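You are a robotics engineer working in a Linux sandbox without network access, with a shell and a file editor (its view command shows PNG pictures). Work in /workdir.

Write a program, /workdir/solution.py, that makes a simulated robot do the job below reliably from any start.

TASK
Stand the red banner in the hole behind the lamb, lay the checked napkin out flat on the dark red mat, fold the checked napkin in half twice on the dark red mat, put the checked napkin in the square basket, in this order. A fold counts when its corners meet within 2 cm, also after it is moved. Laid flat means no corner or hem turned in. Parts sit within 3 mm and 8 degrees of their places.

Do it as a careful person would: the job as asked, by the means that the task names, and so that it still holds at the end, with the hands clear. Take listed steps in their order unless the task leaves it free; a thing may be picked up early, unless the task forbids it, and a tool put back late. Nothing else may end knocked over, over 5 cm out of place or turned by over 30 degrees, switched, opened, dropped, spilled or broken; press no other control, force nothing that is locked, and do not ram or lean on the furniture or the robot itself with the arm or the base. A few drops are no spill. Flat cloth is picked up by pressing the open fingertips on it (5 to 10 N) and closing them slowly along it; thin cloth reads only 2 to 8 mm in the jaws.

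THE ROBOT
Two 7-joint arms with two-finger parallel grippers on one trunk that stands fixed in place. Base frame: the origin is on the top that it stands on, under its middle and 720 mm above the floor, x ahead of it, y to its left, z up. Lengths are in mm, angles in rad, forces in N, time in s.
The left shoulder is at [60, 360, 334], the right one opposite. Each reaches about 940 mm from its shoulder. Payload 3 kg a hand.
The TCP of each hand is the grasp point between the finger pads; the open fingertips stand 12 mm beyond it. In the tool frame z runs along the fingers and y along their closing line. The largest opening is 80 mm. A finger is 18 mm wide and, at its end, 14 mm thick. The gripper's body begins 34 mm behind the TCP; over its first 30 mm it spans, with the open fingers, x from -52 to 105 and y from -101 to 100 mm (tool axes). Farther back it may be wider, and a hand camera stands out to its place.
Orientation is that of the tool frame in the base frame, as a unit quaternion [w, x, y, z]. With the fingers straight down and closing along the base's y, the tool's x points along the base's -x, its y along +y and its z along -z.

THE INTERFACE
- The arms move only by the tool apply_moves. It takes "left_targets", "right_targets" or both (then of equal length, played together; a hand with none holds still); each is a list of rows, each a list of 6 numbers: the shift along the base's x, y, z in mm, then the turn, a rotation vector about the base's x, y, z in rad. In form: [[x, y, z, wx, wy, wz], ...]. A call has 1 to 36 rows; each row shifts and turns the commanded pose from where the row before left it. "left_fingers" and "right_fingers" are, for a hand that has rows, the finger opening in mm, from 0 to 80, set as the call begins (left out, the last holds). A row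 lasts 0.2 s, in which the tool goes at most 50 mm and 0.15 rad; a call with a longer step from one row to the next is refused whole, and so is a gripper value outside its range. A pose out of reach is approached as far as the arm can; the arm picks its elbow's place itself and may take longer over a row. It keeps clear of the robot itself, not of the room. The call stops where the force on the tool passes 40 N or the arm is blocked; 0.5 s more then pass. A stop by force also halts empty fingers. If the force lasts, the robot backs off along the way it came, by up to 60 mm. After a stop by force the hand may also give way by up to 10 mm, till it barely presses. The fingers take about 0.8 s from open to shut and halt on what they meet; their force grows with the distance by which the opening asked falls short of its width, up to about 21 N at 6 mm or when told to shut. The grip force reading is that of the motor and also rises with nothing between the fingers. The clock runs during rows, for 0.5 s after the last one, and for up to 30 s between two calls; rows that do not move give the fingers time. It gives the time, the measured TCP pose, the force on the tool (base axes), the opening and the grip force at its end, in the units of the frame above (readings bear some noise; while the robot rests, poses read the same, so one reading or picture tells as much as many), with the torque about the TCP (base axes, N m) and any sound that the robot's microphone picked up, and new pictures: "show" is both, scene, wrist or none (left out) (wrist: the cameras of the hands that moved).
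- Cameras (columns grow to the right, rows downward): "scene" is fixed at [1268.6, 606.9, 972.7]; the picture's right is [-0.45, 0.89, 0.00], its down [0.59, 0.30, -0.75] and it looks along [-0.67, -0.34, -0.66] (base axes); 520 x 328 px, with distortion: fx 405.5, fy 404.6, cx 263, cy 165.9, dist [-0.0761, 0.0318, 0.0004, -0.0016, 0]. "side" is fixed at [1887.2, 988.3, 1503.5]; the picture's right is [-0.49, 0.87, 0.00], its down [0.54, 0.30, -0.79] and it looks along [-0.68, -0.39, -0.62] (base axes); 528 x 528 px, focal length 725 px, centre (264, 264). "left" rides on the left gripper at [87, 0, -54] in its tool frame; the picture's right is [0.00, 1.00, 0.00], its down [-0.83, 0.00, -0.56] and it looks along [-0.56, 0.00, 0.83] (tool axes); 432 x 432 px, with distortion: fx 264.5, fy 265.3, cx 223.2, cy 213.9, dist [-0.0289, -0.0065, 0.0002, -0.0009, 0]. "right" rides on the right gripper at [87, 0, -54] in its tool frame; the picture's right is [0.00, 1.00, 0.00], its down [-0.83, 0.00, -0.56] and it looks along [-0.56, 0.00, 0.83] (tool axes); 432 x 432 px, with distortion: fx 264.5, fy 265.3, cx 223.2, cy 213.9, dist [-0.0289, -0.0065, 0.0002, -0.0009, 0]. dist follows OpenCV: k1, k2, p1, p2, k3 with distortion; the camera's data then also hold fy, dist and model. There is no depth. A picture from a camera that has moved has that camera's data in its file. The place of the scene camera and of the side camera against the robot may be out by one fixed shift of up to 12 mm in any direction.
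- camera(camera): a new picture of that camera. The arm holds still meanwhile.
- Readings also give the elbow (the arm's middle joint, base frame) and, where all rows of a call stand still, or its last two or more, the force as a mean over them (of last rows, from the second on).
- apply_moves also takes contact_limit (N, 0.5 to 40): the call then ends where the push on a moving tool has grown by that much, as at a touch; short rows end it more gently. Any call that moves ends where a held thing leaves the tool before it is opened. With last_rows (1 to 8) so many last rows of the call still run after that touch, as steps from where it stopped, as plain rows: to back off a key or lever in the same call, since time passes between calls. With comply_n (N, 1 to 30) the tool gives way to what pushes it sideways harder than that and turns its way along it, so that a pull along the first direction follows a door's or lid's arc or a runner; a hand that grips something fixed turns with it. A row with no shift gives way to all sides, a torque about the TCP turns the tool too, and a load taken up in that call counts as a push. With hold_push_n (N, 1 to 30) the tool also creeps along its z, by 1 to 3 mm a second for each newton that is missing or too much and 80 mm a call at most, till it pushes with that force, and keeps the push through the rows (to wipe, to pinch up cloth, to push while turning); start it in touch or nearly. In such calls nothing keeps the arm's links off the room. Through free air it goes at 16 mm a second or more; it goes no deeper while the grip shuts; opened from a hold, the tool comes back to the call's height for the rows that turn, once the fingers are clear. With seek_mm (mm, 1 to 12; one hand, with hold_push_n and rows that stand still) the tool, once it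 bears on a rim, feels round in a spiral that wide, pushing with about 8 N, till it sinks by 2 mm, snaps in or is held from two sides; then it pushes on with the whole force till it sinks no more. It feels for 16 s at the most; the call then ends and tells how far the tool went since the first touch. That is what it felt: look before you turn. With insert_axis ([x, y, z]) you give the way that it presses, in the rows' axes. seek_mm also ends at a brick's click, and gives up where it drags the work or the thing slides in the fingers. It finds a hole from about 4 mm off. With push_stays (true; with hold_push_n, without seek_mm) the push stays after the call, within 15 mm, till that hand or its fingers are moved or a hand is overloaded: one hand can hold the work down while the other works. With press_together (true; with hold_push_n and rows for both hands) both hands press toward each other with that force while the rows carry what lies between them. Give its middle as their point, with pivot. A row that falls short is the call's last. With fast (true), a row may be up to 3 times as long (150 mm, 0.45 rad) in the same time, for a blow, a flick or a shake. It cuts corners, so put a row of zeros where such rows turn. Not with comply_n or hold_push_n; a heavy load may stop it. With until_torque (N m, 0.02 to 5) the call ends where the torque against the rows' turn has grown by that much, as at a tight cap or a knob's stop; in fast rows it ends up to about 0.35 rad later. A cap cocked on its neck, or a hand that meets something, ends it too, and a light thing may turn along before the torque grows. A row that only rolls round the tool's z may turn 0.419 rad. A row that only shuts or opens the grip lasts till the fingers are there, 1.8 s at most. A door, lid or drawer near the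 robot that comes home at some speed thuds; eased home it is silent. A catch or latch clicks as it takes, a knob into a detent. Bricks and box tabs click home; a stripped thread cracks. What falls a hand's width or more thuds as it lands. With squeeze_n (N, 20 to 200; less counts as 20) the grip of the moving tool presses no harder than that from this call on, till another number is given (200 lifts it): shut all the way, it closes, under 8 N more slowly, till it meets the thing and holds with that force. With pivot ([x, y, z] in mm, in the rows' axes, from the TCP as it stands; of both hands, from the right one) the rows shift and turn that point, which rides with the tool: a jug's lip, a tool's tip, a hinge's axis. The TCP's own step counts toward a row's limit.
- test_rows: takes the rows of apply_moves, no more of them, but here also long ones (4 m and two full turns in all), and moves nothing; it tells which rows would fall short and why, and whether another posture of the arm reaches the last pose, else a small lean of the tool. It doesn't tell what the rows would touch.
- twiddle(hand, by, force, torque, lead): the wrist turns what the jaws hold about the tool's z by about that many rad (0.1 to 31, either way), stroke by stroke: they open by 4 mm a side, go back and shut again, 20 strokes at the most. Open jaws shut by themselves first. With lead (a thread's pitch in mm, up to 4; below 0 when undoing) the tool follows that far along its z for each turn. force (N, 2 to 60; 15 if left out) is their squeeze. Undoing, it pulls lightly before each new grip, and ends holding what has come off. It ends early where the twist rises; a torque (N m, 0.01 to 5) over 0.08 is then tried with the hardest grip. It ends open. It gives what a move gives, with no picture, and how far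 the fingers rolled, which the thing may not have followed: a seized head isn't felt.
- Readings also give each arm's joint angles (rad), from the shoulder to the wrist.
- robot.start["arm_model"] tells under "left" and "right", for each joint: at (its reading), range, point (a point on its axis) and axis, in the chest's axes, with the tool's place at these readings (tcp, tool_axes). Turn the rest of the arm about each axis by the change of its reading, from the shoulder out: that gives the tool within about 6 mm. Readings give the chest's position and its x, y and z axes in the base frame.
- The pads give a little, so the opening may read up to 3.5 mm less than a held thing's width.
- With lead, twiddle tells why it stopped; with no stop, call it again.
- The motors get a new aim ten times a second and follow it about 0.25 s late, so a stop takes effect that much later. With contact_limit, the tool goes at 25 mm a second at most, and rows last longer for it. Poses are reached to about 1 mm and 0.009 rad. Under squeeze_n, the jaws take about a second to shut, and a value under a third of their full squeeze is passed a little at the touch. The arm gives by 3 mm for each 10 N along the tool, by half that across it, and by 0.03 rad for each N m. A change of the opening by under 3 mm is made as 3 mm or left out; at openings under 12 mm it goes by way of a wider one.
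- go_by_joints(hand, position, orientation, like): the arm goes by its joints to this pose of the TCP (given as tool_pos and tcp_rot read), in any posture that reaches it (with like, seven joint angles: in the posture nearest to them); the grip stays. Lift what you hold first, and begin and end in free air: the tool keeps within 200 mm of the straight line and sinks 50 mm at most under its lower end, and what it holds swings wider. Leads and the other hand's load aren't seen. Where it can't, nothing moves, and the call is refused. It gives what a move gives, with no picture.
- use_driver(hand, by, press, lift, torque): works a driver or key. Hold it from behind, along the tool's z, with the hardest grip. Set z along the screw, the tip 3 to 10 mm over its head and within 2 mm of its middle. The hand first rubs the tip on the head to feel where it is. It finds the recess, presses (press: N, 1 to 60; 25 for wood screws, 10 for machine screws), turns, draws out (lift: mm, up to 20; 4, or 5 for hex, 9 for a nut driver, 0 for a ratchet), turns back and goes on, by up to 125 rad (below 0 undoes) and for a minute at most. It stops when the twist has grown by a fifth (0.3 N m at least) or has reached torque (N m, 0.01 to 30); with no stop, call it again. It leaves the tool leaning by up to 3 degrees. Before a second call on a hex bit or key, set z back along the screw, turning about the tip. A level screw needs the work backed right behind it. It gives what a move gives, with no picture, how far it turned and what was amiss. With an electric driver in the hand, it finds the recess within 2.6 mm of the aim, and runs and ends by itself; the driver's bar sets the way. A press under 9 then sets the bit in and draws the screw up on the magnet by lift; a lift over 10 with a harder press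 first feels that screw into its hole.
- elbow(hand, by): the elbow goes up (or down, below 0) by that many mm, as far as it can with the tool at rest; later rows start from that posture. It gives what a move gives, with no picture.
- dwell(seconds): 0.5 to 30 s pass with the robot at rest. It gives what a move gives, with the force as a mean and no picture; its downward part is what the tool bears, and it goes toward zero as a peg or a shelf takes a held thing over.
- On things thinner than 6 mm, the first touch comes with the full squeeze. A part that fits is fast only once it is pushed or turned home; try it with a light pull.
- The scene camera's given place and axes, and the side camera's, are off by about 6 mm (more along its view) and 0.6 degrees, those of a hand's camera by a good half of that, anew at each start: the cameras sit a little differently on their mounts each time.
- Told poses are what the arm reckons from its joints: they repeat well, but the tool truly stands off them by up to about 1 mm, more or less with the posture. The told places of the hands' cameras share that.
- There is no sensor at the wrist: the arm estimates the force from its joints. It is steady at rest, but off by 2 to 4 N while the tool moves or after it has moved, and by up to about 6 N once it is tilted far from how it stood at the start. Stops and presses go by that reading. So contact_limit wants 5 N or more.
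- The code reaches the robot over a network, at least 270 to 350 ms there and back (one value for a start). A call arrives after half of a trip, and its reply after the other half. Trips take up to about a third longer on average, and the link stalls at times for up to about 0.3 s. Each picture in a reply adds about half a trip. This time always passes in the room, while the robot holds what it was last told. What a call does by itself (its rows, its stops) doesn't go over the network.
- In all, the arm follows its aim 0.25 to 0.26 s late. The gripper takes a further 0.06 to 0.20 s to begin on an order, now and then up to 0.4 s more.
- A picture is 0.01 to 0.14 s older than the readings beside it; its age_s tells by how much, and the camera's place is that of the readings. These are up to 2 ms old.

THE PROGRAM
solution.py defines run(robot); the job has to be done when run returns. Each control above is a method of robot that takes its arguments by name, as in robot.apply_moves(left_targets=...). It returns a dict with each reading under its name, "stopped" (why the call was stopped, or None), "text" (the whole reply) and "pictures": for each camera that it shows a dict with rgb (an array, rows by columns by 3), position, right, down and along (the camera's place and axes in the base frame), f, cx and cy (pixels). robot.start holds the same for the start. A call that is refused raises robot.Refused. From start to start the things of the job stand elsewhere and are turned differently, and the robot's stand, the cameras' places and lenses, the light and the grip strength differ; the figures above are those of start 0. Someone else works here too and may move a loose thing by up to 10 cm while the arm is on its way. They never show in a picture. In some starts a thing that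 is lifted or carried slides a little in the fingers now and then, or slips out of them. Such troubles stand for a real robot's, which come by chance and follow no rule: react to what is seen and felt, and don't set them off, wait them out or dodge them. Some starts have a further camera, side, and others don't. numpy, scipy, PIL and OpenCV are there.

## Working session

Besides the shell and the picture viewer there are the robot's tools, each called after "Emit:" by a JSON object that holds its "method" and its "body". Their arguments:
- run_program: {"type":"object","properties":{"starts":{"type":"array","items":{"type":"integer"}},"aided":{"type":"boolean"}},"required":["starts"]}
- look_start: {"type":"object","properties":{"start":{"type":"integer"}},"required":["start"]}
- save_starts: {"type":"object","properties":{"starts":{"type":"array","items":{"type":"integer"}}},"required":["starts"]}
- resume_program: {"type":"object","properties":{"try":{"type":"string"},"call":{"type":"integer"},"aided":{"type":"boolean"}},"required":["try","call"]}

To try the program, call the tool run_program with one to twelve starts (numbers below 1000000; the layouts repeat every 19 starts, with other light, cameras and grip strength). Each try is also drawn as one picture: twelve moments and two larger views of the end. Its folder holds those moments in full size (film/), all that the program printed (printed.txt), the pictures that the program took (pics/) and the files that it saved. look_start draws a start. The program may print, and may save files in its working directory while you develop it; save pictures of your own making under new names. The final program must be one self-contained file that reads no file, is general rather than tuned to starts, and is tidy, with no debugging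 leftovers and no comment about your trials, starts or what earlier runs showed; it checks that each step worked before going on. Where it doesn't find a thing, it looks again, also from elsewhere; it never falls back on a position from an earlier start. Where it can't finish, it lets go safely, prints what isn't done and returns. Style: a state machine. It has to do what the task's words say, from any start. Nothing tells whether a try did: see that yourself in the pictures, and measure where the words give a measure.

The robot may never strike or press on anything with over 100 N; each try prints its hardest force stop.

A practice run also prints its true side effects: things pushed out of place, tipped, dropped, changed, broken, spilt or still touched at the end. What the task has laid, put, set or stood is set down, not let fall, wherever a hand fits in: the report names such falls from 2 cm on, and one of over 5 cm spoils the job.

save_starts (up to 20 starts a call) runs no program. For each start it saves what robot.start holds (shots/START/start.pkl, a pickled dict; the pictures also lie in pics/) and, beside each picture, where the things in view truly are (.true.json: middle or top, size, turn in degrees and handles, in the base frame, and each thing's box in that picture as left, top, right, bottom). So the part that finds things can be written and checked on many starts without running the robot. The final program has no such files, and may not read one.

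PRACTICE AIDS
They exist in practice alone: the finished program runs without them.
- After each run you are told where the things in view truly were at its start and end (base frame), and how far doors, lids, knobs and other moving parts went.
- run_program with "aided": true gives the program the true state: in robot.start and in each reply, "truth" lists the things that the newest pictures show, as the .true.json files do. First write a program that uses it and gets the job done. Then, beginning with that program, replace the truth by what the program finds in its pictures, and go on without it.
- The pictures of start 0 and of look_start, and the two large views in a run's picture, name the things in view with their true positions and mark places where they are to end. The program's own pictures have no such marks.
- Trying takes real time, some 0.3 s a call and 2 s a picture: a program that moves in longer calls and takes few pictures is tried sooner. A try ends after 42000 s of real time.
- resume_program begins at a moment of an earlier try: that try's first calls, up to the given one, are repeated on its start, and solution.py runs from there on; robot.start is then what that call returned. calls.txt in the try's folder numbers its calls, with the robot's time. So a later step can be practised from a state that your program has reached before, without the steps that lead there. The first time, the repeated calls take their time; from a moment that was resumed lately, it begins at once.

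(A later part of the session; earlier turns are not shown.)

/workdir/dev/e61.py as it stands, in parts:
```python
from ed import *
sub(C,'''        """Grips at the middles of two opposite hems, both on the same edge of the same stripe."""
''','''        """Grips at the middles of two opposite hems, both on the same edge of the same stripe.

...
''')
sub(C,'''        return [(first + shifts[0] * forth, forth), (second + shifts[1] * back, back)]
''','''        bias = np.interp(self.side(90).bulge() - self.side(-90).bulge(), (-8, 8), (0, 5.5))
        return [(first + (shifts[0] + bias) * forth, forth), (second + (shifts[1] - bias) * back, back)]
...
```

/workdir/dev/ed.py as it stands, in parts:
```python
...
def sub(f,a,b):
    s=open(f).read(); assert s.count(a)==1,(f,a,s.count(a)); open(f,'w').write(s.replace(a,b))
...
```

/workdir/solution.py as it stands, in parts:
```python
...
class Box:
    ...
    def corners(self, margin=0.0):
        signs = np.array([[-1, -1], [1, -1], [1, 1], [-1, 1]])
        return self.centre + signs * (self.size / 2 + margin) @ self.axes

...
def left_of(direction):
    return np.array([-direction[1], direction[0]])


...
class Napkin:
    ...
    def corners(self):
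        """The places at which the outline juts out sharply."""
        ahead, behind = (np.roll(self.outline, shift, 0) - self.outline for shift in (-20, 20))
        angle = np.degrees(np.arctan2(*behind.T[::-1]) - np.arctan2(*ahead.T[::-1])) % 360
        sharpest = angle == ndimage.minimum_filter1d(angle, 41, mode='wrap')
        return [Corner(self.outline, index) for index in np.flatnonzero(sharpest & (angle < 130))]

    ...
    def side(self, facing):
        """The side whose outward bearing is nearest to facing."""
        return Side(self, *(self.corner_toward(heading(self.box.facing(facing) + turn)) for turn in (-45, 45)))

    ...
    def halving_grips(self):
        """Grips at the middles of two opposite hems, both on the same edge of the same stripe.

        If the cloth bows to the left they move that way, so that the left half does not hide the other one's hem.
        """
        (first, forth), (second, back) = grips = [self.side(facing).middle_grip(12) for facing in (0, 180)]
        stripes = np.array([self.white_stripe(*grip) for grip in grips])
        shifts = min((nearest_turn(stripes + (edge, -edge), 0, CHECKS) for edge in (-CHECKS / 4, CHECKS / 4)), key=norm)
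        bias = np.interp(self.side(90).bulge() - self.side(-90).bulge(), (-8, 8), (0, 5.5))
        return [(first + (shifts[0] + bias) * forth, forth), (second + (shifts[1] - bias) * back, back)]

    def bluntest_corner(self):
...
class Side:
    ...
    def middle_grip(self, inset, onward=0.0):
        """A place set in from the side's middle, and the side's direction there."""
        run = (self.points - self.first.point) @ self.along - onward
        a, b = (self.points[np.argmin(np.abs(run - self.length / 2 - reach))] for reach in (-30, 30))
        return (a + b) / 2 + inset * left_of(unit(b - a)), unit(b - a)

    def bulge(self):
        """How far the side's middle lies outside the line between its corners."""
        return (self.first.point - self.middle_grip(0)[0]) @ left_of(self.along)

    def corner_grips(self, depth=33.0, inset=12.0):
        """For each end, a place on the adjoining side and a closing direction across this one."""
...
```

```bash
cd /workdir; cat > dev/e62.py <<'EOF'
from ed import *
sub(C,'''        """Grips at the middles of two opposite hems, both on the same edge of the same stripe.

        If the cloth bows to the left they move that way, so that the left half does not hide the other one's hem.
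        """
''','''        """Grips at the middles of two opposite hems, both on the same edge of the same stripe."""
''')
sub(C,'''        bias = np.interp(self.side(90).bulge() - self.side(-90).bulge(), (-8, 8), (0, 5.5))
        return [(first + (shifts[0] + bias) * forth, forth), (second + (shifts[1] - bias) * back, back)]
''','''        return [(first + shifts[0] * forth, forth), (second + shifts[1] * back, back)]
''')
sub(C,'''    def bulge(self):
        """How far the side's middle lies outside the line between its corners."""
        return (self.first.point - self.middle_grip(0)[0]) @ left_of(self.along)

''','')
EOF
cd dev; PYTHONPATH=. python3 e62.py; cd ..; cat src/[a-z]_*.py > solution.py; python3 dev/unused.py; awk 'length>120' solution.py; cat src/a_core.py
```

```text
[]
"""Stand the banner behind the lamb, spread the napkin, fold it twice and put it in the basket.

A state machine: each state looks, acts, checks the outcome and names the next state.
All looking is done with the left hand's camera. Lengths are in mm, angles in degrees.
"""
from contextlib import suppress
from itertools import combinations, permutations

import cv2
import numpy as np
from scipy import ndimage
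from scipy.spatial.transform import Rotation

LEFT, RIGHT = 'left', 'right'
BOTH = (LEFT, RIGHT)
UP = np.array([0.0, 0.0, 1.0])

# The robot
SHOULDER = {LEFT: np.array([60.0, 360.0]), RIGHT: np.array([60.0, -360.0])}
MIN_REACH, MAX_REACH = 300.0, 780.0       # from under the shoulder, with the fingers down
CAMERA_IN_TOOL = np.array([87.0, 0.0, -54.0])
CAMERA_TILT = 34.0                        # between the camera's view and the fingers
PADS_IN_TOOL = np.array([1.2, 0.0, 1.7])  # midway between the open pads' outlines
PADS_APART, FINGER_WIDTH, FINGERTIP = 89.0, 18.0, 12.0
REST = {LEFT: np.array([520.0, 300.0, 320.0]), RIGHT: np.array([520.0, -480.0, 300.0])}
RUNWAY, RUNWAY_START = 45.0, np.array([330.0, -240.0])   # the longest line that both hands reach side by side
TRAVEL_Z = 200.0                          # the fingers clear everything on the table

# The things
MAT_SIZE, MAT_TOP = (520.0, 600.0), 4.0
BASKET_SIDE, BASKET_WALL, BASKET_RIM, BASKET_FLOOR = 220.0, 7.0, 30.0, 5.0
HOLE_RADIUS, HOLE_TOP, HOLE_DEPTH = 4.6, 22.0, 17.0
POLE_RADIUS, POLE_LENGTH = 4.0, 131.0     # from the foot to the middle of the ball
BALL_RADIUS, BALL_HEIGHT = 5.0, 138.0
CROSS_OUT, CROSS_HEIGHT = 20.0, 111.0     # the flag's cross, out from under the ball
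BLOCK_TOP, BLOCK_LEAN = 24.0, 3.5         # in its block the banner leans toward its flag
GRIP_BELOW_BALL, POLE_PITCH = 18.0, 20.0  # how the hand holds the pole
NAPKIN_SIDE, CLOTH = 300.0, 1.3
CORNERS_MEET = 20.0
CHECKS = 20.0                             # a blue and a white stripe


class Setback(Exception):
    """A step did not work as planned; the state machine decides how to go on."""


class Slipped(Setback):
    """The robot stopped because something left the fingers."""


# ---------------------------------------------------------------- geometry

def norm(v):
    return float(np.linalg.norm(v))


def unit(v):
    return np.asarray(v, float) / max(norm(v), 1e-9)


def at(p, z):
    """The point above or below p at height z."""
    return np.array([p[0], p[1], z], float)


def heading(angle):
    return np.array([np.cos(np.radians(angle)), np.sin(np.radians(angle))])


def bearing(v):
    return float(np.degrees(np.arctan2(v[1], v[0])))


def nearest_turn(angle, near, period=360.0):
    return (angle - near + period / 2) % period - period / 2 + near


def angle_between(a, b):
    return float(np.degrees(np.arccos(np.clip(unit(a) @ unit(b), -1, 1))))


def resample(path, step):
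    """Points along a path, a step apart."""
    run = np.r_[0, np.cumsum(np.linalg.norm(np.diff(path, axis=0), axis=1))]
    return np.stack([np.interp(np.arange(0, run[-1], step), run, c) for c in path.T], 1)


def turn_onto(a, b):
    """The smallest rotation that takes direction a to direction b."""
    axis = unit(np.cross(a, b))
    return Rotation.from_rotvec(axis * np.radians(angle_between(a, b))).as_matrix()


def tool(yaw=0.0, pitch=0.0):
    """Fingers down and closing across the yaw's heading; pitch leans the wrist along it."""
    turn = Rotation.from_euler('ZY', [yaw, pitch], degrees=True).as_matrix()
    return turn @ np.diag([-1.0, 1.0, -1.0])


def easy_yaw(hand, place):
    """The middle of the yaws that a hand can take over a place."""
    return bearing(place[:2] - SHOULDER[hand]) + (-45 if hand == LEFT else 45)


def reach(hand, place):
    return norm(place[:2] - SHOULDER[hand])


def within_reach(hand, place, least=MIN_REACH + 20, most=np.inf):
    """The nearest place that lies between those distances from a hand's shoulder."""
    return SHOULDER[hand] + np.clip(reach(hand, place), least, most) * unit(place[:2] - SHOULDER[hand])


def can_press(hand, place):
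    """Close to its shoulder an arm does not press steadily."""
    return 460 < reach(hand, place) < MAX_REACH


# ---------------------------------------------------------------- arms

class Arms:
    """Moves the hands through absolute poses and keeps the latest readings."""

    MAX_ROWS, MAX_TURN = 36, 0.13

    def __init__(self, robot):
        self.robot = robot
        self.reply = robot.start
        self.aim = {}
        self.forget_aims(BOTH)

    def forget_aims(self, hands):
        self.aim.update({h: (self.position(h), self.rotation(h)) for h in hands})

    def position(self, hand):
        return np.array(self.reply[hand + '_tool_pos'], float)

    def rotation(self, hand):
        w, x, y, z = self.reply[hand + '_tcp_rot']
        return Rotation.from_quat([x, y, z, w]).as_matrix()

    def opening(self, hand):
        return float(self.reply[hand + '_gripper_width'])

    def holds(self, hand):
        return 1.2 < self.opening(hand) < 12

    def send(self, rows, fingers=None, **options):
        """One call of rows for each hand; raises Setback if it ends early."""
        for hand in rows:
            options[hand + '_targets'] = [[float(x) for x in row] for row in rows[hand]]
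            if fingers is not None:
                options[hand + '_fingers'] = float(fingers)
        try:
            self.reply = self.robot.apply_moves(**options)
        except self.robot.Refused as refusal:
            self.forget_aims(rows)
            raise Setback(f'a move was refused: {refusal}') from None
        if self.reply['stopped']:
            self.forget_aims(rows)
            kind = Slipped if 'left the tool' in self.reply['stopped'] else Setback
            raise kind(self.reply['stopped'].split(';')[0])

    def follow(self, paths, step=45.0, fingers=None, picture=False, slack=12.0):
        """Lead each hand through its (position, rotation) waypoints; None keeps the last one.

        step is the length of a row: one number, or one for each waypoint.
        """
        aim = {h: self.aim[h] for h in paths}
        rows = {h: [] for h in paths}
        legs = list(zip(*paths.values()))
        for leg, length in zip(legs, np.broadcast_to(step, len(legs))):
            change = {}
            for hand, (p, r) in zip(paths, leg):
                p0, r0 = aim[hand]
                aim[hand] = (p0 if p is None else np.array(p, float), r0 if r is None else r)
                turn = Rotation.from_matrix(aim[hand][1] @ r0.T).as_rotvec()
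                change[hand] = np.r_[aim[hand][0] - p0, turn]
            need = max(max(norm(c[:3]) / length, norm(c[3:]) / self.MAX_TURN) for c in change.values())
            count = max(1, int(np.ceil(need)))
            for hand in paths:
                rows[hand] += [change[hand] / count] * count
        total = len(next(iter(rows.values())))
        for first in range(0, total, self.MAX_ROWS):
            last = first + self.MAX_ROWS
            options = {'show': 'wrist'} if picture and last >= total else {}
            self.send({h: r[first:last] for h, r in rows.items()}, None if first else fingers, **options)
        self.aim.update(aim)
        for hand, (p, r) in aim.items():
            askew = Rotation.from_matrix(r @ self.rotation(hand).T).magnitude()
            if norm(p - self.position(hand)) > slack or askew > 0.1:
                self.forget_aims(paths)
                raise Setback(f'the {hand} hand fell short of its aim')

    def go(self, hand, position=None, rotation=None, **options):
        self.follow({hand: [(position, rotation)]}, **options)

    def shift(self, shifts, **options):
        self.follow({h: [(self.aim[h][0] + d, None)] for h, d in shifts.items()}, **options)

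    def rise(self, hands, z, **options):
        """Bring those of the hands that are lower up to z."""
        low = [h for h in hands if self.aim[h][0][2] < z - 1]
        if low:
            self.follow({h: [(at(self.aim[h][0], np.clip(45, self.aim[h][0][2], z)), None),
                             (at(within_reach(h, self.aim[h][0]), z), None)] for h in low}, **options)

    def lower_until_touch(self, hands, depth, force=7):
        """Lower the hands slowly until they meet something; returns how far they went."""
        aim, top = dict(self.aim), self.position(hands[0])[2]
        with suppress(Setback):
            self.send({h: [-depth / 30 * np.r_[UP, 0, 0, 0]] * 30 for h in hands}, contact_limit=force)
        self.aim.update({h: (at(aim[h][0], self.position(h)[2]), aim[h][1]) for h in hands})
        return top - self.position(hands[0])[2]

    def travel(self, hand, position, rotation, **options):
        """Go to a pose over the top of everything on the table, turning the way the wrist can."""
        poses = self.aim[hand], (position, rotation)
        here, there = (p if p[2] > TRAVEL_Z else at(within_reach(hand, p), TRAVEL_Z) for p, _ in poses)
        yaws = [nearest_turn(bearing(r[:, 1]) - 90, easy_yaw(hand, p)) for p, r in poses]
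        midway = [((here + there) / 2, tool(np.mean(yaws)))] if np.ptp(yaws) > 150 else []
        self.follow({hand: [(here, None), *midway, (there, rotation), (position, None), (None, None)]}, **options)

    def untwist(self, hand):
        """Bring an arm that has begun to wind itself up back to its plain posture."""
        joints = self.reply[hand + '_joint angles']
        if abs(joints[2]) > 0.58 or abs(joints[6] + np.pi / 4) > 2.7:
            with suppress(Setback):
                self.rise([hand], 300)
            plain = np.multiply(self.robot.start[hand + '_joint angles'], (0, 1, 0, 1, 0, 1, 0))
            with suppress(self.robot.Refused):
                self.reply = self.robot.go_by_joints(hand=hand, position=REST[hand].tolist(),
                                                     orientation=[0, 0, 1, 0], like=plain.tolist())
            self.forget_aims([hand])

    def set_fingers(self, hands, opening):
        with suppress(Slipped):
            self.send({h: [np.zeros(6)] for h in hands}, opening)

    def move_jaws(self, shifts, opening):
        """Bring the fingers to an opening in steps while each hand shifts, so that one fingertip can stand still."""
        now = max(self.opening(h) for h in shifts)
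        steps = max(1, int(abs(opening - now) / 11.5))
        for width in np.linspace(now, opening, steps + 1)[1:]:
            with suppress(Slipped):
                self.follow({h: [(self.aim[h][0] + d / steps, None), (None, None)] for h, d in shifts.items()},
                            fingers=width)


class Ridge:
    """Both hands, back to back, with a ridge of cloth between them; turn is the bearing from left to right."""

    def __init__(self, arms, length, turn, pitch, splay=0.0):
        self.arms, self.length, self.turn, self.pitch, self.splay = arms, length, turn, pitch, splay

    def _follow(self, stages, **options):
        self.arms.follow({hand: [(at(middle + side * (self.length / 2 + 1) * heading(turn), z),
                                  tool(turn + yaw, self.pitch)) for middle, z, turn in stages]
                          for hand, side, yaw in ((LEFT, -1, self.splay), (RIGHT, 1, 180 - self.splay))}, **options)

    def lead(self, origin, facing, waypoints, **options):
        """Lead the ridge's middle through waypoints: how far from the origin toward facing, and how high."""
        self._follow([(origin + ahead * heading(facing), z, self.turn) for ahead, z in waypoints], **options)

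    def swing(self, place, z, turn, **options):
        """Carry the ridge to a place and turn it on the way, keeping its length."""
        middle = np.mean([self.arms.aim[hand][0] for hand in BOTH], 0)
        stages = zip(np.linspace(middle, at(place, z), 5)[1:], np.linspace(self.turn, turn, 5)[1:])
        self.turn = turn
        self._follow([(point[:2], point[2], turn) for point, turn in stages] + [(place, z, turn)] * 4, **options)
```

```bash
cd /workdir; sed -n 1,345p src/d_job.py
```

```text
# ---------------------------------------------------------------- the job

class Job:
    """The state machine. Each state is a method that returns the next state, or None at the end."""

    STEPS = ('stand the banner in the hole behind the lamb', 'lay the napkin out flat on the mat',
             'fold the napkin in half', 'fold the napkin in half again', 'put the napkin in the basket')
    CHECKPOINTS = ('survey', 'seek_hole', 'check_banner', 'inspect_napkin', 'check_corners', 'check_basket')
    VISITS = {'survey': 3, 'inspect_napkin': 32, 'spread_napkin': 9, 'check_corners': 24, 'nip_corners': 16,
              'pat_corners': 10, 'inspect_basket': 14, 'bring_basket': 10, 'return_basket': 10, 'check_basket': 14}
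    GAP_LIMITS = (13, 15, 17, 18, np.inf)     # for the corners, after so many touch-ups

    def __init__(self, robot):
        self.arms = Arms(robot)
        self.white = np.ones(3)               # the table's colour in this light
        self.mount_error = np.zeros((2, 3))   # the camera's shift and tilt on the hand
        self.mat = self.basket = self.home = self.napkin = None
        self.hole = self.block = self.ball = self.flag = self.over_block = None
        self.trailing = 0.0                   # the bearing of the napkin's side that was last dragged open
        self.gap = 0.0                        # between the folded napkin's corners
        self.steps_done = self.touch_ups = 0
        self.given_up = False
        self.history = ['start']

    def run(self):
        self.given_up = not self.work_from(self.survey)
        if self.given_up and self.home:
            self.history.clear()
            self.work_from(self.check_basket)
        with suppress(Setback):
            self.arms.travel(LEFT, REST[LEFT], tool())
        undone = list(self.STEPS[self.steps_done:])
        undone += ["make the napkin's corners meet"] * (self.gap > CORNERS_MEET)
        undone += ['put the basket back in its place'] * self.basket_is_away()
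        print('\n'.join(f'Not done: {step}.' for step in undone) or 'The job is done.')

    def work_from(self, state):
        """Run the states to their end, or return False. After a setback, go back to the latest checkpoint."""
        checkpoint, setbacks = state, 0
        while state:
            name = state.__name__
            self.history.append(name)
            if self.history.count(name) > self.VISITS.get(name, 6) or setbacks > 3:
                print(f'Giving up: {name} does not succeed.')
                self.let_go()
                return False
            if name in self.CHECKPOINTS:
                checkpoint = state
            try:
                state, setbacks = state(), 0
            except Setback as setback:
                print(f'{name}: {setback}')
                self.let_go()
                state, setbacks = checkpoint, setbacks + 1
        return True

    def let_go(self):
        """Set down what the hands hold, the banner in its block, and take them clear."""
        arms = self.arms
        holding = list(filter(arms.holds, BOTH))
        if holding and self.over_block:
            with suppress(Setback):
                arms.travel(LEFT, *self.over_block)
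        height = min((arms.position(hand)[2] for hand in holding), default=0)
        if height > 30:
            arms.lower_until_touch(holding, height - 24)
        for opening, height in ((30, 90), (80, TRAVEL_Z)):
            with suppress(Setback):
                arms.set_fingers(BOTH, opening)
            with suppress(Setback):
                arms.rise(BOTH, height)
        for hand in BOTH:
            arms.untwist(hand)

    # ---- looking

    def view(self):
        return View(self.arms.reply, self.white, self.mount_error)

    def look_from(self, camera, yaw, pitch):
        rotation, fingers = tool(yaw, pitch), None if self.arms.holds(LEFT) else 80
        self.arms.travel(LEFT, camera - rotation @ CAMERA_IN_TOOL, rotation, fingers=fingers, picture=True)
        return self.view()

    def look_down(self, place, height, yaw=0.0, pitch=CAMERA_TILT):
        return self.look_from(at(place, height), yaw, pitch)

    def search(self, what, find, first=None):
        """Look over the table from one place after another until find succeeds."""
        middle = -150.0 if self.mat is None else self.mat.centre[1]
        places = [(x, middle + y) for x, y in ((440, 480), (540, 380), (420, 250), (420, 60), (400, 600))]
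        for place in ([] if first is None else [within_reach(LEFT, first, 0, 520)]) + places:
            found = find(self.look_down(place, 520))
            if found is not None:
                return found
        raise Setback(f'{what} is not to be seen')

    def rest_right_arm(self):
        if norm(self.arms.aim[RIGHT][0] - REST[RIGHT]) > 20:
            self.arms.travel(RIGHT, REST[RIGHT], tool())
        for hand in BOTH:
            self.arms.untwist(hand)

    def survey(self):
        """Learn the light, the mat's place and how the camera sits on the hand."""
        self.rest_right_arm()
        self.white = np.ones(3)
        self.white = self.search('the table', table_colour)
        mat = find_mat(self.view()) or self.search('the mat', find_mat)
        place = np.array([mat.centre[0], mat.corners()[:, 1].max() - MAT_SIZE[1] / 2])
        for aside in (80, 20, -40):
            error = find_mount_error(self.look_down(place + (-20, aside), 220))
            if error is not None:
                self.mount_error[0] += error
                break
        else:
            raise Setback('the finger pads do not show against the mat')
        for height in (520, 570):
            self.mat = find_mat(self.look_down(place + (0, 40), height))
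            if self.mat and np.abs(self.mat.size - MAT_SIZE).max() < 40:
                return self.seek_hole
            place = self.mat.centre if self.mat else place
        raise Setback('the mat does not show whole')

    # ---- the banner

    def outward(self, place):
        return bearing(place[:2] - SHOULDER[LEFT])

    def locate_upright_banner(self, place):
        """The ball and the flag's bearing of a banner that stands at about this place, or None."""
        views = []
        for turn in (20, -50, -90, 55):
            yaw = self.outward(place) + turn + 8 * self.history[:-1].count(self.history[-1])
            views.append(self.look_from(at(place[:2] - 90 * heading(yaw), CROSS_HEIGHT + 180), yaw, 15))
            ball = find_ball(views, place)
            flag = None if ball is None else find_flag(views, ball)
            if flag is not None:
                return ball, flag
        return None

    def notice_block(self):
        block = find_block(self.view())
        if block is not None:
            self.block = block

    def seek_hole(self):
        """Find the lamb from above, then the hole behind it from nearer by."""
        lamb = self.search('the lamb', find_lamb)
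        self.notice_block()
        yaw = self.outward(lamb)
        for turn, out in ((0, 50), (-40, 90), (30, 20)):
            self.hole = find_hole(self.look_down(lamb + out * heading(yaw), 295, yaw + turn))
            if self.hole is not None:
                return self.plant_banner if self.arms.holds(LEFT) else self.seek_banner
        raise Setback('the hole behind the lamb is not to be seen')

    def seek_banner(self):
        """Find the banner in its block, and which way its flag points."""
        if self.block is None:
            self.block = self.search("the banner's block", find_block)
        found = self.locate_upright_banner(self.block)
        if found is None:
            raise Setback('the banner does not stand in its block')
        self.ball, self.flag = found
        return self.take_banner

    def take_banner(self):
        """Grip the pole just under its ball, the flag between the fingers, and draw it out."""
        arms = self.arms
        yaw = nearest_turn(self.flag, self.outward(self.ball) - 45, 180)
        axis = unit(at(np.tan(np.radians(BLOCK_LEAN)) * heading(self.flag), 1))
        rotation = turn_onto(UP, axis) @ tool(yaw, POLE_PITCH)
        arms.travel(LEFT, self.ball + 40 * axis, rotation, fingers=44, picture=True)
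        view = self.view()
        spots = yellow_spots(view, self.ball, self.ball[2], 6)
        if not spots:
            raise Setback('the banner is no longer where it was')
        ball = view.on_level(spots[0], self.ball[2])
        arms.follow({LEFT: [(ball - GRIP_BELOW_BALL * axis, None), (None, None)]}, step=15, picture=True)
        view = self.view()
        seen = find_held_ball(view)
        if seen is None or norm(seen - view.pixel(ball)) > 25:
            raise Setback('the banner is not between the fingers')
        arms.set_fingers([LEFT], 0)
        if not 5 < arms.opening(LEFT) < 12:
            raise Setback('the fingers did not close on the pole')
        self.over_block = arms.aim[LEFT][0] + 60 * UP, rotation
        arms.shift({LEFT: 60 * axis}, step=10)
        return self.plant_banner

    def plant_banner(self):
        """Bring the pole's foot over the hole by sight and lower it until it bears."""
        arms = self.arms
        rotation = tool(self.outward(self.hole) - 8 * self.history[:-1].count('plant_banner'), POLE_PITCH)
        hover = at(self.hole, HOLE_TOP + POLE_LENGTH - GRIP_BELOW_BALL + 42)
        arms.follow({LEFT: [(hover + 6 * UP, rotation), (hover, None), (None, None)]}, step=30, picture=True)
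        for _ in range(6):
            view = self.view()
            pole, hole = find_held_pole(view), find_hole(view)
            if pole is None or hole is None:
                return self.seek_hole
            self.hole = hole
            foot, axis = pole
            if angle_between(axis, UP) > 3 or norm((hole - foot)[:2]) > 8:
                turn = turn_onto(axis, UP)
                arms.follow({LEFT: [(hole + 42 * UP + turn @ (view.tool_position - foot), turn @ view.tool_rotation),
                                    (None, None)]}, step=15, picture=True)
                continue
            arms.shift({LEFT: hole + 5 * UP - foot}, step=10)
            sunk = arms.lower_until_touch([LEFT], HOLE_DEPTH + 9) - 5
            if sunk > HOLE_DEPTH - 6:
                arms.shift({LEFT: 2 * UP})
                arms.set_fingers([LEFT], 44)
                self.over_block = None
                arms.shift({LEFT: 60 * UP}, step=15)
                return self.check_banner
            arms.follow({LEFT: [(view.tool_position, None), (None, None)]}, step=10, picture=True)
        raise Setback('the pole does not go into the hole')

    def check_banner(self):
        """See that the banner's ball stands straight over the hole."""
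        found = self.locate_upright_banner(self.hole)
        if found is None or angle_between(found[0] - self.hole + HOLE_DEPTH * UP, UP) > 8:
            raise Setback('the banner does not stand in the hole')
        self.steps_done = 1
        return self.inspect_napkin

    # ---- the napkin

    def locate_napkin(self):
        def from_afar(view):
            return find_napkin(view, [self.mat], MAT_TOP, 440, 2)

        napkin = self.napkin
        for attempt in range(4):
            if napkin is None:
                napkin = self.search('the napkin', from_afar)
            place, size = (napkin.box.centre, norm(napkin.box.size)) if isinstance(napkin, Napkin) else napkin
            height = np.clip(0.9 * size + 60 * attempt, 290, 480)
            over = within_reach(LEFT, place - (25 * attempt, 0), 0, min(660, 1080 - height))
            view = self.look_down(over, height, 0, 18)
            napkin = find_napkin(view, [self.mat, self.basket], MAT_TOP + CLOTH)
            if napkin and napkin.whole and norm(napkin.box.centre - place) < 90:
                self.napkin = napkin
                return napkin
        raise Setback('the napkin does not show whole')

    def level_camera(self):
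        """Look at the napkin again with the hand turned half round; it truly lies midway between the two sights."""
        first = self.napkin
        second = find_napkin(self.look_from(first.view.origin, -180, 18), [self.mat], MAT_TOP + CLOTH)
        if second and second.whole and norm(second.box.centre - first.box.centre) < 20:
            seen, reverse = (at(centroid(napkin.outline), MAT_TOP) for napkin in (first, second))
            self.mount_error[1] = find_mount_tilt(first.view, seen, (seen + reverse) / 2)

    def work_place(self, aside=-30):
        """Where on the mat both arms reach well, about that far to the left."""
        x, y = self.mat.centre
        return np.array([np.clip(465, x - 62, x + 62), np.clip(aside, y - 80, y + 110)])

    def inspect_napkin(self):
        """Tell from the napkin's outline what it needs next."""
        self.rest_right_arm()
        napkin = self.locate_napkin()
        if self.mat.holds(napkin.outline) and not self.mount_error[1].any():
            self.level_camera()
            napkin = self.locate_napkin()
        self.steps_done, reached = 1, self.steps_done
        if not self.mat.holds(napkin.outline, 60):
            fetch = self.history.count('fetch_napkin') < 2 and not self.basket
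            return self.fetch_napkin if fetch else self.shake_out_napkin
        last, hem = self.history[-2], napkin.side(self.trailing + 180)
        if last == 'spread_napkin' and napkin.share > 0.78 and hem.in_reach():
            if hem.bend > 13 or max(napkin.slack(hem.facing)) > 12:
                return self.smooth_napkin
        if napkin.share > 0.92 and napkin.bluntest_corner().blunt < 28:
            if last in ('spread_napkin', 'smooth_napkin'):
                return self.tidy_top_corner
            if last == 'tidy_top_corner' and napkin.bluntest_corner().blunt > 9:
                return self.tidy_blunt_corner
        if self.mat.holds(napkin.outline):
            if napkin.is_flat():
                self.steps_done = 2
                return self.fold_once
            if reached >= 2 and napkin.is_folded(1):
                self.steps_done = 3
                return self.fold_again
            if reached >= 3 and napkin.is_folded(2):
                self.steps_done = 4
                return self.nip_corners
        if napkin.best_hem(self.trailing) and self.history[-6:].count('spread_napkin') < 3:
            return self.spread_napkin
        if napkin.diagonal() and self.history[-2:].count('open_napkin') == 0:
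            return self.open_napkin
        return self.shake_out_napkin

    def press(self, poses, opening, level=MAT_TOP + CLOTH, depth=2.0, brush=0.0):
        """Set the open fingertips on cloth whose top lies at that level; the arm gives by depth.

        brush is a shift along which they skim over the cloth on their way there.
        """
        arms, paths, touch = self.arms, {}, {}
        for hand, (place, rotation) in poses.items():
            if norm(arms.aim[hand][0] - at(place, 50)) > 120:
                arms.travel(hand, at(place, TRAVEL_Z), rotation, fingers=opening)
        hover = {hand: [(at(place, level + 45), rotation)] * 3 for hand, (place, rotation) in poses.items()}
        arms.follow(hover, fingers=opening)
        arms.forget_aims(poses)
        for hand, (place, rotation) in poses.items():
            lowest = min(rotation[2] @ (side * FINGER_WIDTH / 2, 0, FINGERTIP) for side in (-1, 1))
            z = touch[hand] = level + 0.3 - lowest
            way = (place - brush, 8), (place - brush, 3), (place, 3), (place, -depth), (place, -depth)
            paths[hand] = [(at(point, z + above), rotation) for point, above in way]
        try:
            arms.follow(paths, step=[16, 2.5, 4, 0.8, 1])
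        except Setback:
            if any(norm(arms.position(h) - at(poses[h][0], touch[h])) > 3 for h in poses):
                raise

    def pinch(self, poses, opening, level=MAT_TOP + CLOTH, depth=2.0):
        """Press the open fingertips on the cloth and shut them along it."""
        arms = self.arms
        self.press(poses, opening, level, depth)
        tremor = [[0.02 * (-1) ** i, 0, 0, 0, 0, 0] for i in range(6)]
        try:
            arms.send({h: tremor for h in poses}, 0)
        except Setback:
            arms.set_fingers(poses, 0)

    def check_holding(self, hands):
        for hand in hands:
            if not self.arms.holds(hand):
                raise Setback(f'the {hand} hand holds no cloth')

    def pinch_ridge(self, grips, opening):
        """Pinch up a ridge between two grips and lift it a little; over a short ridge the wrists lean apart."""
        grips = deal(grips)
        across = grips[RIGHT][0] - grips[LEFT][0]
        pitch = np.interp(norm(across), (120, 215, 280), (-23, -16, 0))
        self.pinch({hand: (place, tool(nearest_turn(bearing(closing) + 90, bearing(across) + turn, 180), pitch))
                    for turn, (hand, (place, closing)) in zip((0, 180), grips.items())}, opening)
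        self.arms.rise(BOTH, 34, step=8)
```

```bash
cd /workdir; sed -n 345,700p src/d_job.py
```

```text
        self.arms.rise(BOTH, 34, step=8)
        self.check_holding(BOTH)
        return Ridge(self.arms, norm(across), bearing(across), pitch)

    def ground(self, place):
        """The height of what the napkin lies on at a place."""
        if self.basket and self.basket.holds(place):
            return BASKET_FLOOR + MAT_TOP * self.mat.holds(self.basket.centre)
        return MAT_TOP * self.mat.holds(place, 20)

    def gather(self, hand, place, inward, pitch, opening):
        """Shut the fingers on a corner from both sides, just clear of the ground, which takes all its layers."""
        level = self.ground(place)
        clearance = 0.8 if level > MAT_TOP else 0.3 if can_press(hand, place) else 0.5
        for attempt in range(3):
            pose = place + 5 * attempt * heading(inward), tool(inward, pitch)
            self.pinch({hand: pose}, min(opening + 8 * attempt, 80), level, 0.4 * attempt - clearance)
            if self.arms.opening(hand) > 1.45:
                break

    def fetch_napkin(self):
        """Draw the napkin onto the mat by one corner, low and straight at first, which opens the hems that trail."""
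        arms, napkin = self.arms, self.napkin
        corner = napkin.corner_toward(heading(-45))
        place = corner.point + 38 * corner.ahead + 20 * corner.behind
        level = self.ground(place) + CLOTH
        self.pinch({LEFT: (place, tool(nearest_turn(bearing(corner.ahead) - 90, -30, 180)))}, 50, level)
        arms.rise([LEFT], 50, step=10)
        self.check_holding([LEFT])
        y = self.mat.centre[1]
        arms.follow({LEFT: [((680, y + 260, 70), None), ((660, y + 60, 60), tool(-10)), ((520, y - 50, 60), tool(-30)),
                            ((370, y - 90, 45), tool(-50)), ((380, y - 83, 22), None)]}, step=25)
        arms.set_fingers([LEFT], 30)
        self.napkin, self.trailing = (np.array([490, y + 15]), 450), 0
        return self.inspect_napkin

    def fingers_fit(self, corner):
        """Whether the open left hand can stand over a corner, clear of the basket's rim and the banner."""
        place = corner.point + 30 * corner.inward
        tips = [place + a * corner.inward + b * left_of(corner.inward) for a in (-12, 12) for b in (-54, 0, 54)]
        on_rim = self.basket and any(self.basket.holds(t, 6) for t in tips) and not self.basket.holds(tips, -10)
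        return not on_rim and MIN_REACH + 20 < reach(LEFT, place) < MAX_REACH and norm(place - self.hole[:2]) > 150

    def shake_out_napkin(self):
        """Let the napkin hang from one corner and lay it out lengthwise, which shows the opposite corner."""
        arms, napkin = self.arms, self.napkin
        corners = list(filter(self.fingers_fit, napkin.corners()))
        corners = corners or list(filter(self.fingers_fit, map(napkin.corner_toward, heading(np.arange(8) * 45).T)))
        if not corners:
            raise Setback('no corner of the napkin can be reached')
        corner = min(corners, key=lambda c: c.inward @ heading(self.trailing) - 2 * can_press(LEFT, c.point))
        self.trailing += 100
        place = corner.point + 34 * corner.inward
        yaw = nearest_turn(bearing(corner.inward), easy_yaw(LEFT, place), 180)
        if can_press(LEFT, place):
            self.pinch({LEFT: (place, tool(yaw))}, 40, self.ground(place) + CLOTH)
        else:
            self.gather(LEFT, corner.point + 26 * corner.inward, yaw, 0, 80)
        arms.rise([LEFT], 50, step=10)
        self.check_holding([LEFT])
        y = max(-230, self.mat.centre[1] - 170)
        arms.follow({LEFT: [(at(place, 430), None), ((620, max(place[1], y + 280), 430), tool(-60)),
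                            ((660, y + 580, 430), None), (None, None)]}, step=25)
        self.check_holding([LEFT])
        path = (660, 540, 380), (620, 300, 110), (570, 150, 45), (520, 0, 45), (523, 8, 24)
        arms.follow({LEFT: [((x, y + ahead, z), None) for x, ahead, z in path]}, step=25)
        arms.set_fingers([LEFT], 50)
        self.napkin, self.trailing = (np.array([560, y + 170]), 450), 80
        return self.inspect_napkin

    def open_napkin(self):
        """Hang the napkin from two opposite corners and lay it down as a triangle, which shows two hems."""
        ridge = self.pinch_ridge(self.napkin.diagonal(), 44)
        place = self.work_place()
        ridge.turn = -90
        self.lay_doubled(ridge, place - (155, 20), 0, 212)
        self.napkin, self.trailing = (place + (50, -20), 470), 180
        return self.inspect_napkin

    def spread_napkin(self):
        """Hang the napkin from the two corners of one hem and draw it out over the mat."""
        arms, hem = self.arms, self.napkin.best_hem(self.trailing)
        ridge = self.pinch_ridge(hem.corner_grips(), 47)
        turn, facing = (-90, 0) if nearest_turn(hem.facing - ridge.turn, 0) > 0 else (0, -90)
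        place = self.work_place(-100)
        ridge.swing(place - 30 * heading(facing), 200, turn, step=25)
        ridge.lead(place, facing, [(-170, 310), (-170, 310)], step=25)
        self.check_holding(BOTH)
        descent = (-170, 270), (-125, 225), (45, 75), (108, 36), (98, 25), (100, 20), (100, 16), (112, 16)
        ridge.lead(place, facing, descent, step=[20, 20, 20, 20, 4, 2, 0.8, 4])
        arms.move_jaws({h: at(38 * heading(facing), 0) for h in BOTH}, 66)
        arms.rise(BOTH, TRAVEL_Z, step=25)
        self.napkin, self.trailing = (place, 425), facing + 180
        return self.inspect_napkin

    def smooth_napkin(self):
        """Set a fingertip on each corner of the hem that was laid last, and draw the cloth taut."""
        facing = self.trailing + 180
        hem, slack = self.napkin.side(facing), self.napkin.slack(facing)
        outward = heading(self.napkin.box.facing(facing))
        strokes = [self.mat.nearest(corner.point + (length + 10) * outward + apart * hem.along, -10) - corner.point
                   for corner, length, apart in zip((hem.first, hem.second), slack, (-6, 6))]
        grips = deal([(*grip, stroke) for grip, stroke in zip(hem.corner_grips(-12), strokes)])
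        across = bearing(grips[RIGHT][0] - grips[LEFT][0])
        self.press({hand: (grips[hand][0], tool(across + turn)) for hand, turn in zip(BOTH, (0, 180))}, 30)
        self.arms.shift({hand: at(grips[hand][2], 0) for hand in BOTH}, step=2)
        self.arms.rise(BOTH, TRAVEL_Z, step=25)
        return self.inspect_napkin

    def flatten(self, corner):
        """Brush a corner outward, pinch a pleat just behind its tip and draw it out again; that bends the tip down."""
        arms, outward = self.arms, at(-corner.inward, 0)
        hand = min(BOTH, key=lambda hand: abs(reach(hand, corner.ideal) - 600))
        if hand == RIGHT:
            arms.travel(LEFT, REST[LEFT], tool())
        place = corner.ideal + 27 * corner.inward
        yaw = nearest_turn(bearing(outward) + 90, easy_yaw(hand, place), 180)
        self.press({hand: (place, tool(yaw))}, 40, depth=1.2, brush=-45 * corner.inward)
        arms.move_jaws({hand: -18.5 * outward}, 3)
        arms.move_jaws({hand: 22.5 * outward}, 48)
        arms.rise([hand], TRAVEL_Z, step=25)

    def tidy_top_corner(self):
        """The corner that the folds bring to the top has nothing to weigh it down, so it must not curl up."""
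        self.flatten(self.napkin.side(90).second)
        return self.inspect_napkin

    def tidy_blunt_corner(self):
        """Open a corner that is turned in."""
        self.flatten(self.napkin.bluntest_corner())
        return self.inspect_napkin

    def lay_doubled(self, ridge, start, facing, drop=150.0):
        """Lift a ridge till both halves hang free, and lay them down together from start on."""
        self.arms.rise(BOTH, drop + 20, step=18)
        ridge.swing(start, drop + 20, nearest_turn(facing + 90, -45, 180), step=20)
        self.check_holding(BOTH)
        descent = drop * np.array([(0.07, 1.03), (0.47, 0.88), (0.8, 0.67), (1.1, 0.39)])
        ridge.lead(start, facing, [*descent, (drop + 45, 30), (drop + 65, 24), (drop + 75, 22)], step=[14] * 6 + [4])
        self.arms.move_jaws({h: at(10 * heading(facing), 0) for h in BOTH}, 28)
        self.arms.rise(BOTH, TRAVEL_Z, step=25)

    def fold_once(self):
        """Lift the napkin by the middles of two opposite hems and lay it down doubled."""
        ridge = self.pinch_ridge(self.napkin.halving_grips(), 44)
        place = self.work_place()
        self.lay_doubled(ridge, place + (0, 145), -90)
        self.napkin, self.trailing = (place, 410), 90
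        return self.inspect_napkin

    def fold_again(self):
        """Lift the strip by the middles of its long sides and lay it down doubled.

        By as much as the strip is too wide, one of its layers is too narrow; the grip has to take that one too.
        """
        hems, crease = self.napkin.side(90), self.napkin.side(-90)
        width = (crease.middle_grip(0)[0] - hems.middle_grip(0)[0]) @ left_of(hems.along)
        grip, _ = hems.middle_grip(np.interp(width - NAPKIN_SIDE / 2, (1, 2), (4, 14)), 1)
        opposite = grip + 124 * left_of(hems.along) + 3 * hems.along
        ridge = self.pinch_ridge([(grip, hems.along), (opposite, hems.along)], 46)
        start = self.mat.nearest(RUNWAY_START, -45)
        self.lay_doubled(ridge, start, RUNWAY)
        self.napkin, self.trailing = (start + 160 * heading(RUNWAY), 220), RUNWAY + 135
        return self.inspect_napkin

    def look_at_corners(self):
        """The outline of the four stacked corners from close by, and the bearing along which they point."""
        course = self.napkin.box.facing(RUNWAY) + 135
        place = self.napkin.corner_toward(heading(course)).point
        view = self.look_from(at(place, 150), course + 180, 20)
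        close = find_napkin(view, [self.mat, self.basket], self.ground(place) + 2 * CLOTH, 120, 0.5)
        if close is None or norm(close.nose(course, 10)[0] - place) > 35:
            raise Setback("the napkin's corners are not where they were")
        return close, course

    def gather_corners(self, inset):
        """Shut the left hand on the four corners, that far in from their tips, and lift them just off the ground."""
        close, course = self.look_at_corners()
        middle, width = close.nose(course, inset + FINGER_WIDTH / 2)
        half = np.clip(width + 12, 30 + 2 * inset, 78) / 2
        pads = [middle + FINGER_WIDTH / 2 * heading(course) + half * heading(course + turn) for turn in (90, -90)]
        if self.basket and self.basket.holds(middle):
            pads = [self.basket.nearest(pad, -26) for pad in pads]
        place, across = np.mean(pads, 0), pads[0] - pads[1]
        self.gather(LEFT, place, bearing(across) + 90, 5, norm(across))
        self.arms.shift({LEFT: 4 * UP}, step=2)
        return place

    def release_corners(self):
        self.arms.set_fingers([LEFT], 44)
        self.arms.rise([LEFT], 70, step=15)

    def nip_corners(self):
        """Push the four corners onto one another; where they nearly meet already, only their very tips."""
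        measured = self.history[-2] == 'check_corners'
        self.gather_corners(np.interp(self.gap, (15, CORNERS_MEET), (5, 12)) if measured else 9)
        self.release_corners()
        return self.check_corners

    def pat_corners(self):
        """Bend the tips that stand up down onto the others with the shut fingers."""
        close, course = self.look_at_corners()
        place = close.nose(course, 14)[0] + 9 * heading(course)
        self.press({LEFT: (place, tool(course + 180, 5))}, 0, self.ground(place) + 3 * CLOTH, 0)
        self.arms.rise([LEFT], 70, step=15)
        return self.check_corners

    def check_corners(self):
        """See whether the four corners meet, on the mat or in the basket."""
        self.rest_right_arm()
        if self.locate_napkin().is_packet():
            close, course = self.look_at_corners()
            raised = close.tip_height(self.napkin, course) - close.level
            self.gap = float(max(close.corner_gap(course), raised))
            if self.gap > self.GAP_LIMITS[self.touch_ups]:
                self.touch_ups += 1
                return self.pat_corners if raised > self.GAP_LIMITS[0] else self.nip_corners
        self.touch_ups = 0
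        return self.inspect_basket

    # ---- the basket

    def locate_basket(self):
        self.rest_right_arm()
        self.basket = self.search('the basket', find_basket, self.basket and self.basket.centre - (40, 0))
        self.home = self.home or self.basket
        self.notice_block()
        return self.basket

    def basket_is_away(self):
        return self.home is not None and norm(self.basket.centre - self.home.centre) > 25

    def berth(self):
        """The place for the basket just beyond the napkin's crease, and the bearing that leads into it."""
        facing = self.napkin.box.facing(RUNWAY)
        return self.napkin.box.centre + (NAPKIN_SIDE / 4 + 32 + BASKET_SIDE / 2) * heading(facing), facing

    def inspect_basket(self):
        """See how the basket stands to the folded napkin."""
        basket, napkin = self.locate_basket(), self.locate_napkin()
        if basket.holds(napkin.outline) or not napkin.is_packet():
            return self.check_basket
        goal, facing = self.berth()
        ready = norm(basket.centre - goal) < 25 and abs(basket.facing(facing) - facing) < 12
        return self.lay_in_basket if ready or basket.holds(napkin.box.centre, 70) else self.bring_basket

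    def carry_basket(self, goal, facing):
        """Carry the basket by its far wall, just over the table and round the banner's block; facing is that wall's."""
        arms, start, home = self.arms, self.basket.centre, self.home

        def pose(centre, facing, level):
            grip = centre + (BASKET_SIDE - BASKET_WALL) / 2 * heading(facing)
            return at(grip, level + BASKET_RIM - 9), tool(facing - 90)

        stages = [(start, self.basket.facing(-22))]
        lane = max(self.block[0] + 170, 600)
        ends = np.clip([start[1], goal[1]], self.block[1] - 120, self.block[1] + 160)
        if np.ptp(ends) > 30:
            stages += [(np.array([lane, y]), home.yaw) for y in ends]
        stages += [(goal + 20 * (goal[1] < ends[1] < ends[0] - 30), facing), (goal, facing)]
        levels = [MAT_TOP * self.mat.holds(centre, 20) for centre in (start, goal)]
        arms.travel(LEFT, *pose(*stages[0], levels[0] + 45), fingers=24)
        arms.go(LEFT, *pose(*stages[0], levels[0]), step=6)
        arms.set_fingers([LEFT], 0)
        if not 3 < arms.opening(LEFT) < 12:
            raise Setback("the fingers did not close on the basket's wall")
        try:
            arms.follow({LEFT: [pose(*stage, 36) for stage in stages]}, step=[4] + [18] * (len(stages) - 1))
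            arms.lower_until_touch([LEFT], 35.5 - levels[1], force=14)
        finally:
            facing = bearing(arms.rotation(LEFT)[:, 1])
            centre = arms.position(LEFT)[:2] - BASKET_SIDE / 2 * heading(facing)
            self.basket = Box(centre + BASKET_SIDE / np.sqrt(2) * heading(facing + np.arange(45, 360, 90)).T)
        arms.set_fingers([LEFT], 20)
        arms.rise([LEFT], 80, step=15)

    def bring_basket(self):
        """Both hands cannot reach the basket where it stands, so bring it to the napkin."""
        goal, facing = self.berth()
        self.carry_basket(goal, facing - 90)
        return self.inspect_basket

    def take_open_edge(self):
        """Gather both ends of the edge opposite the crease and lift the napkin by it."""
        arms, facing = self.arms, self.napkin.box.facing(RUNWAY)
        right = self.napkin.corner_toward(heading(facing - 135)).point + 14 * heading(facing + 45)
        left = self.gather_corners(10)
        arms.go(LEFT, at(left, self.ground(left) + 20), tool(facing - 75, -23))
        self.check_holding([LEFT])
        arms.travel(RIGHT, at(right + 40 * heading(facing - 90), 90), tool(facing + 45, -12))
        self.gather(RIGHT, right, facing + 45, -12, 56)
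        arms.shift({RIGHT: 4 * UP})
        ridge = Ridge(arms, norm(right - left) - 5, bearing(right - left), -20, splay=25)
        ridge.lead((left + right) / 2, facing, [(0, 26), (0, 34)], step=5)
        self.check_holding(BOTH)
        ridge.lead((left + right) / 2, facing, [(20, 90), (80, 160), (140, 205)], step=12)
        self.check_holding(BOTH)
        return ridge

    def lay_in_basket(self):
        """Hanging from its open edge the napkin keeps its corners together; lay it in that way, crease first."""
        arms, basket = self.arms, self.basket
        ridge = self.take_open_edge()
        facing = basket.facing(ridge.turn + 90)
        ridge.turn, ridge.length = facing - 90, ridge.length + 5
        floor = self.ground(basket.centre)
        descent = (75, 205), (80, 175), (80, 175), (70, 155), (20, 125), (-32, 85), (-57, 45), (-62, floor + 18)
        ridge.lead(basket.centre, facing, descent, step=[12, 12, 12, 8, 8, 8, 8, 3])
        arms.set_fingers([RIGHT], 24)
        arms.rise([RIGHT], 100)
        arms.shift({RIGHT: at(80 * heading(ridge.turn), 50)})
        arms.go(LEFT, at(arms.aim[LEFT][0], floor + 17), tool(facing - 45, 25))
        self.release_corners()
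        self.napkin = (basket.centre, BASKET_SIDE)
        return self.check_corners

    def return_basket(self):
        """Put the basket back where it stood."""
        self.carry_basket(self.home.centre, self.home.yaw)
        return self.check_basket

    def check_basket(self):
        """See that the basket is back in its place with the folded napkin in it."""
        basket = self.locate_basket()
        if self.basket_is_away():
            return self.return_basket
        self.napkin = (basket.centre, BASKET_SIDE)
        napkin = self.locate_napkin()
        if napkin.is_packet() and basket.holds(napkin.outline, 10):
            self.steps_done = 5
            return None
        return None if self.given_up else self.inspect_napkin


def run(robot):
    Job(robot).run()
```

```bash
cd /workdir; cp solution.py tmp/final_253.py; rm -rf tmp/src_253; cp -r src tmp/src_253; python3 -m py_compile solution.py; grep -n "DEV\|truth" solution.py; cat dev/fs.py | head -50
```

```text
import glob,re,sys,collections
tot=collections.Counter()
for d in sorted(glob.glob('/workdir/runs/*_start*')):
    n=int(d.split('/')[-1][:3])
    if not int(sys.argv[1])<=n<=int(sys.argv[2]): continue
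    try: L=open(d+'/log.txt').read().split('\n')
    except: continue
    st=''; k=0
    for l in L:
        if l.startswith('=='): st=l.split()[1]; k=0; tot[st]+=1
        if l.startswith('  #'):
            k+=1
            if 'stopped' in l and 'left the tool' not in l and st not in ('plant_banner','bring_basket','return_basket'):
                print(d.split('/')[-1],st,k,l.strip()[:250])
print(tot)
```

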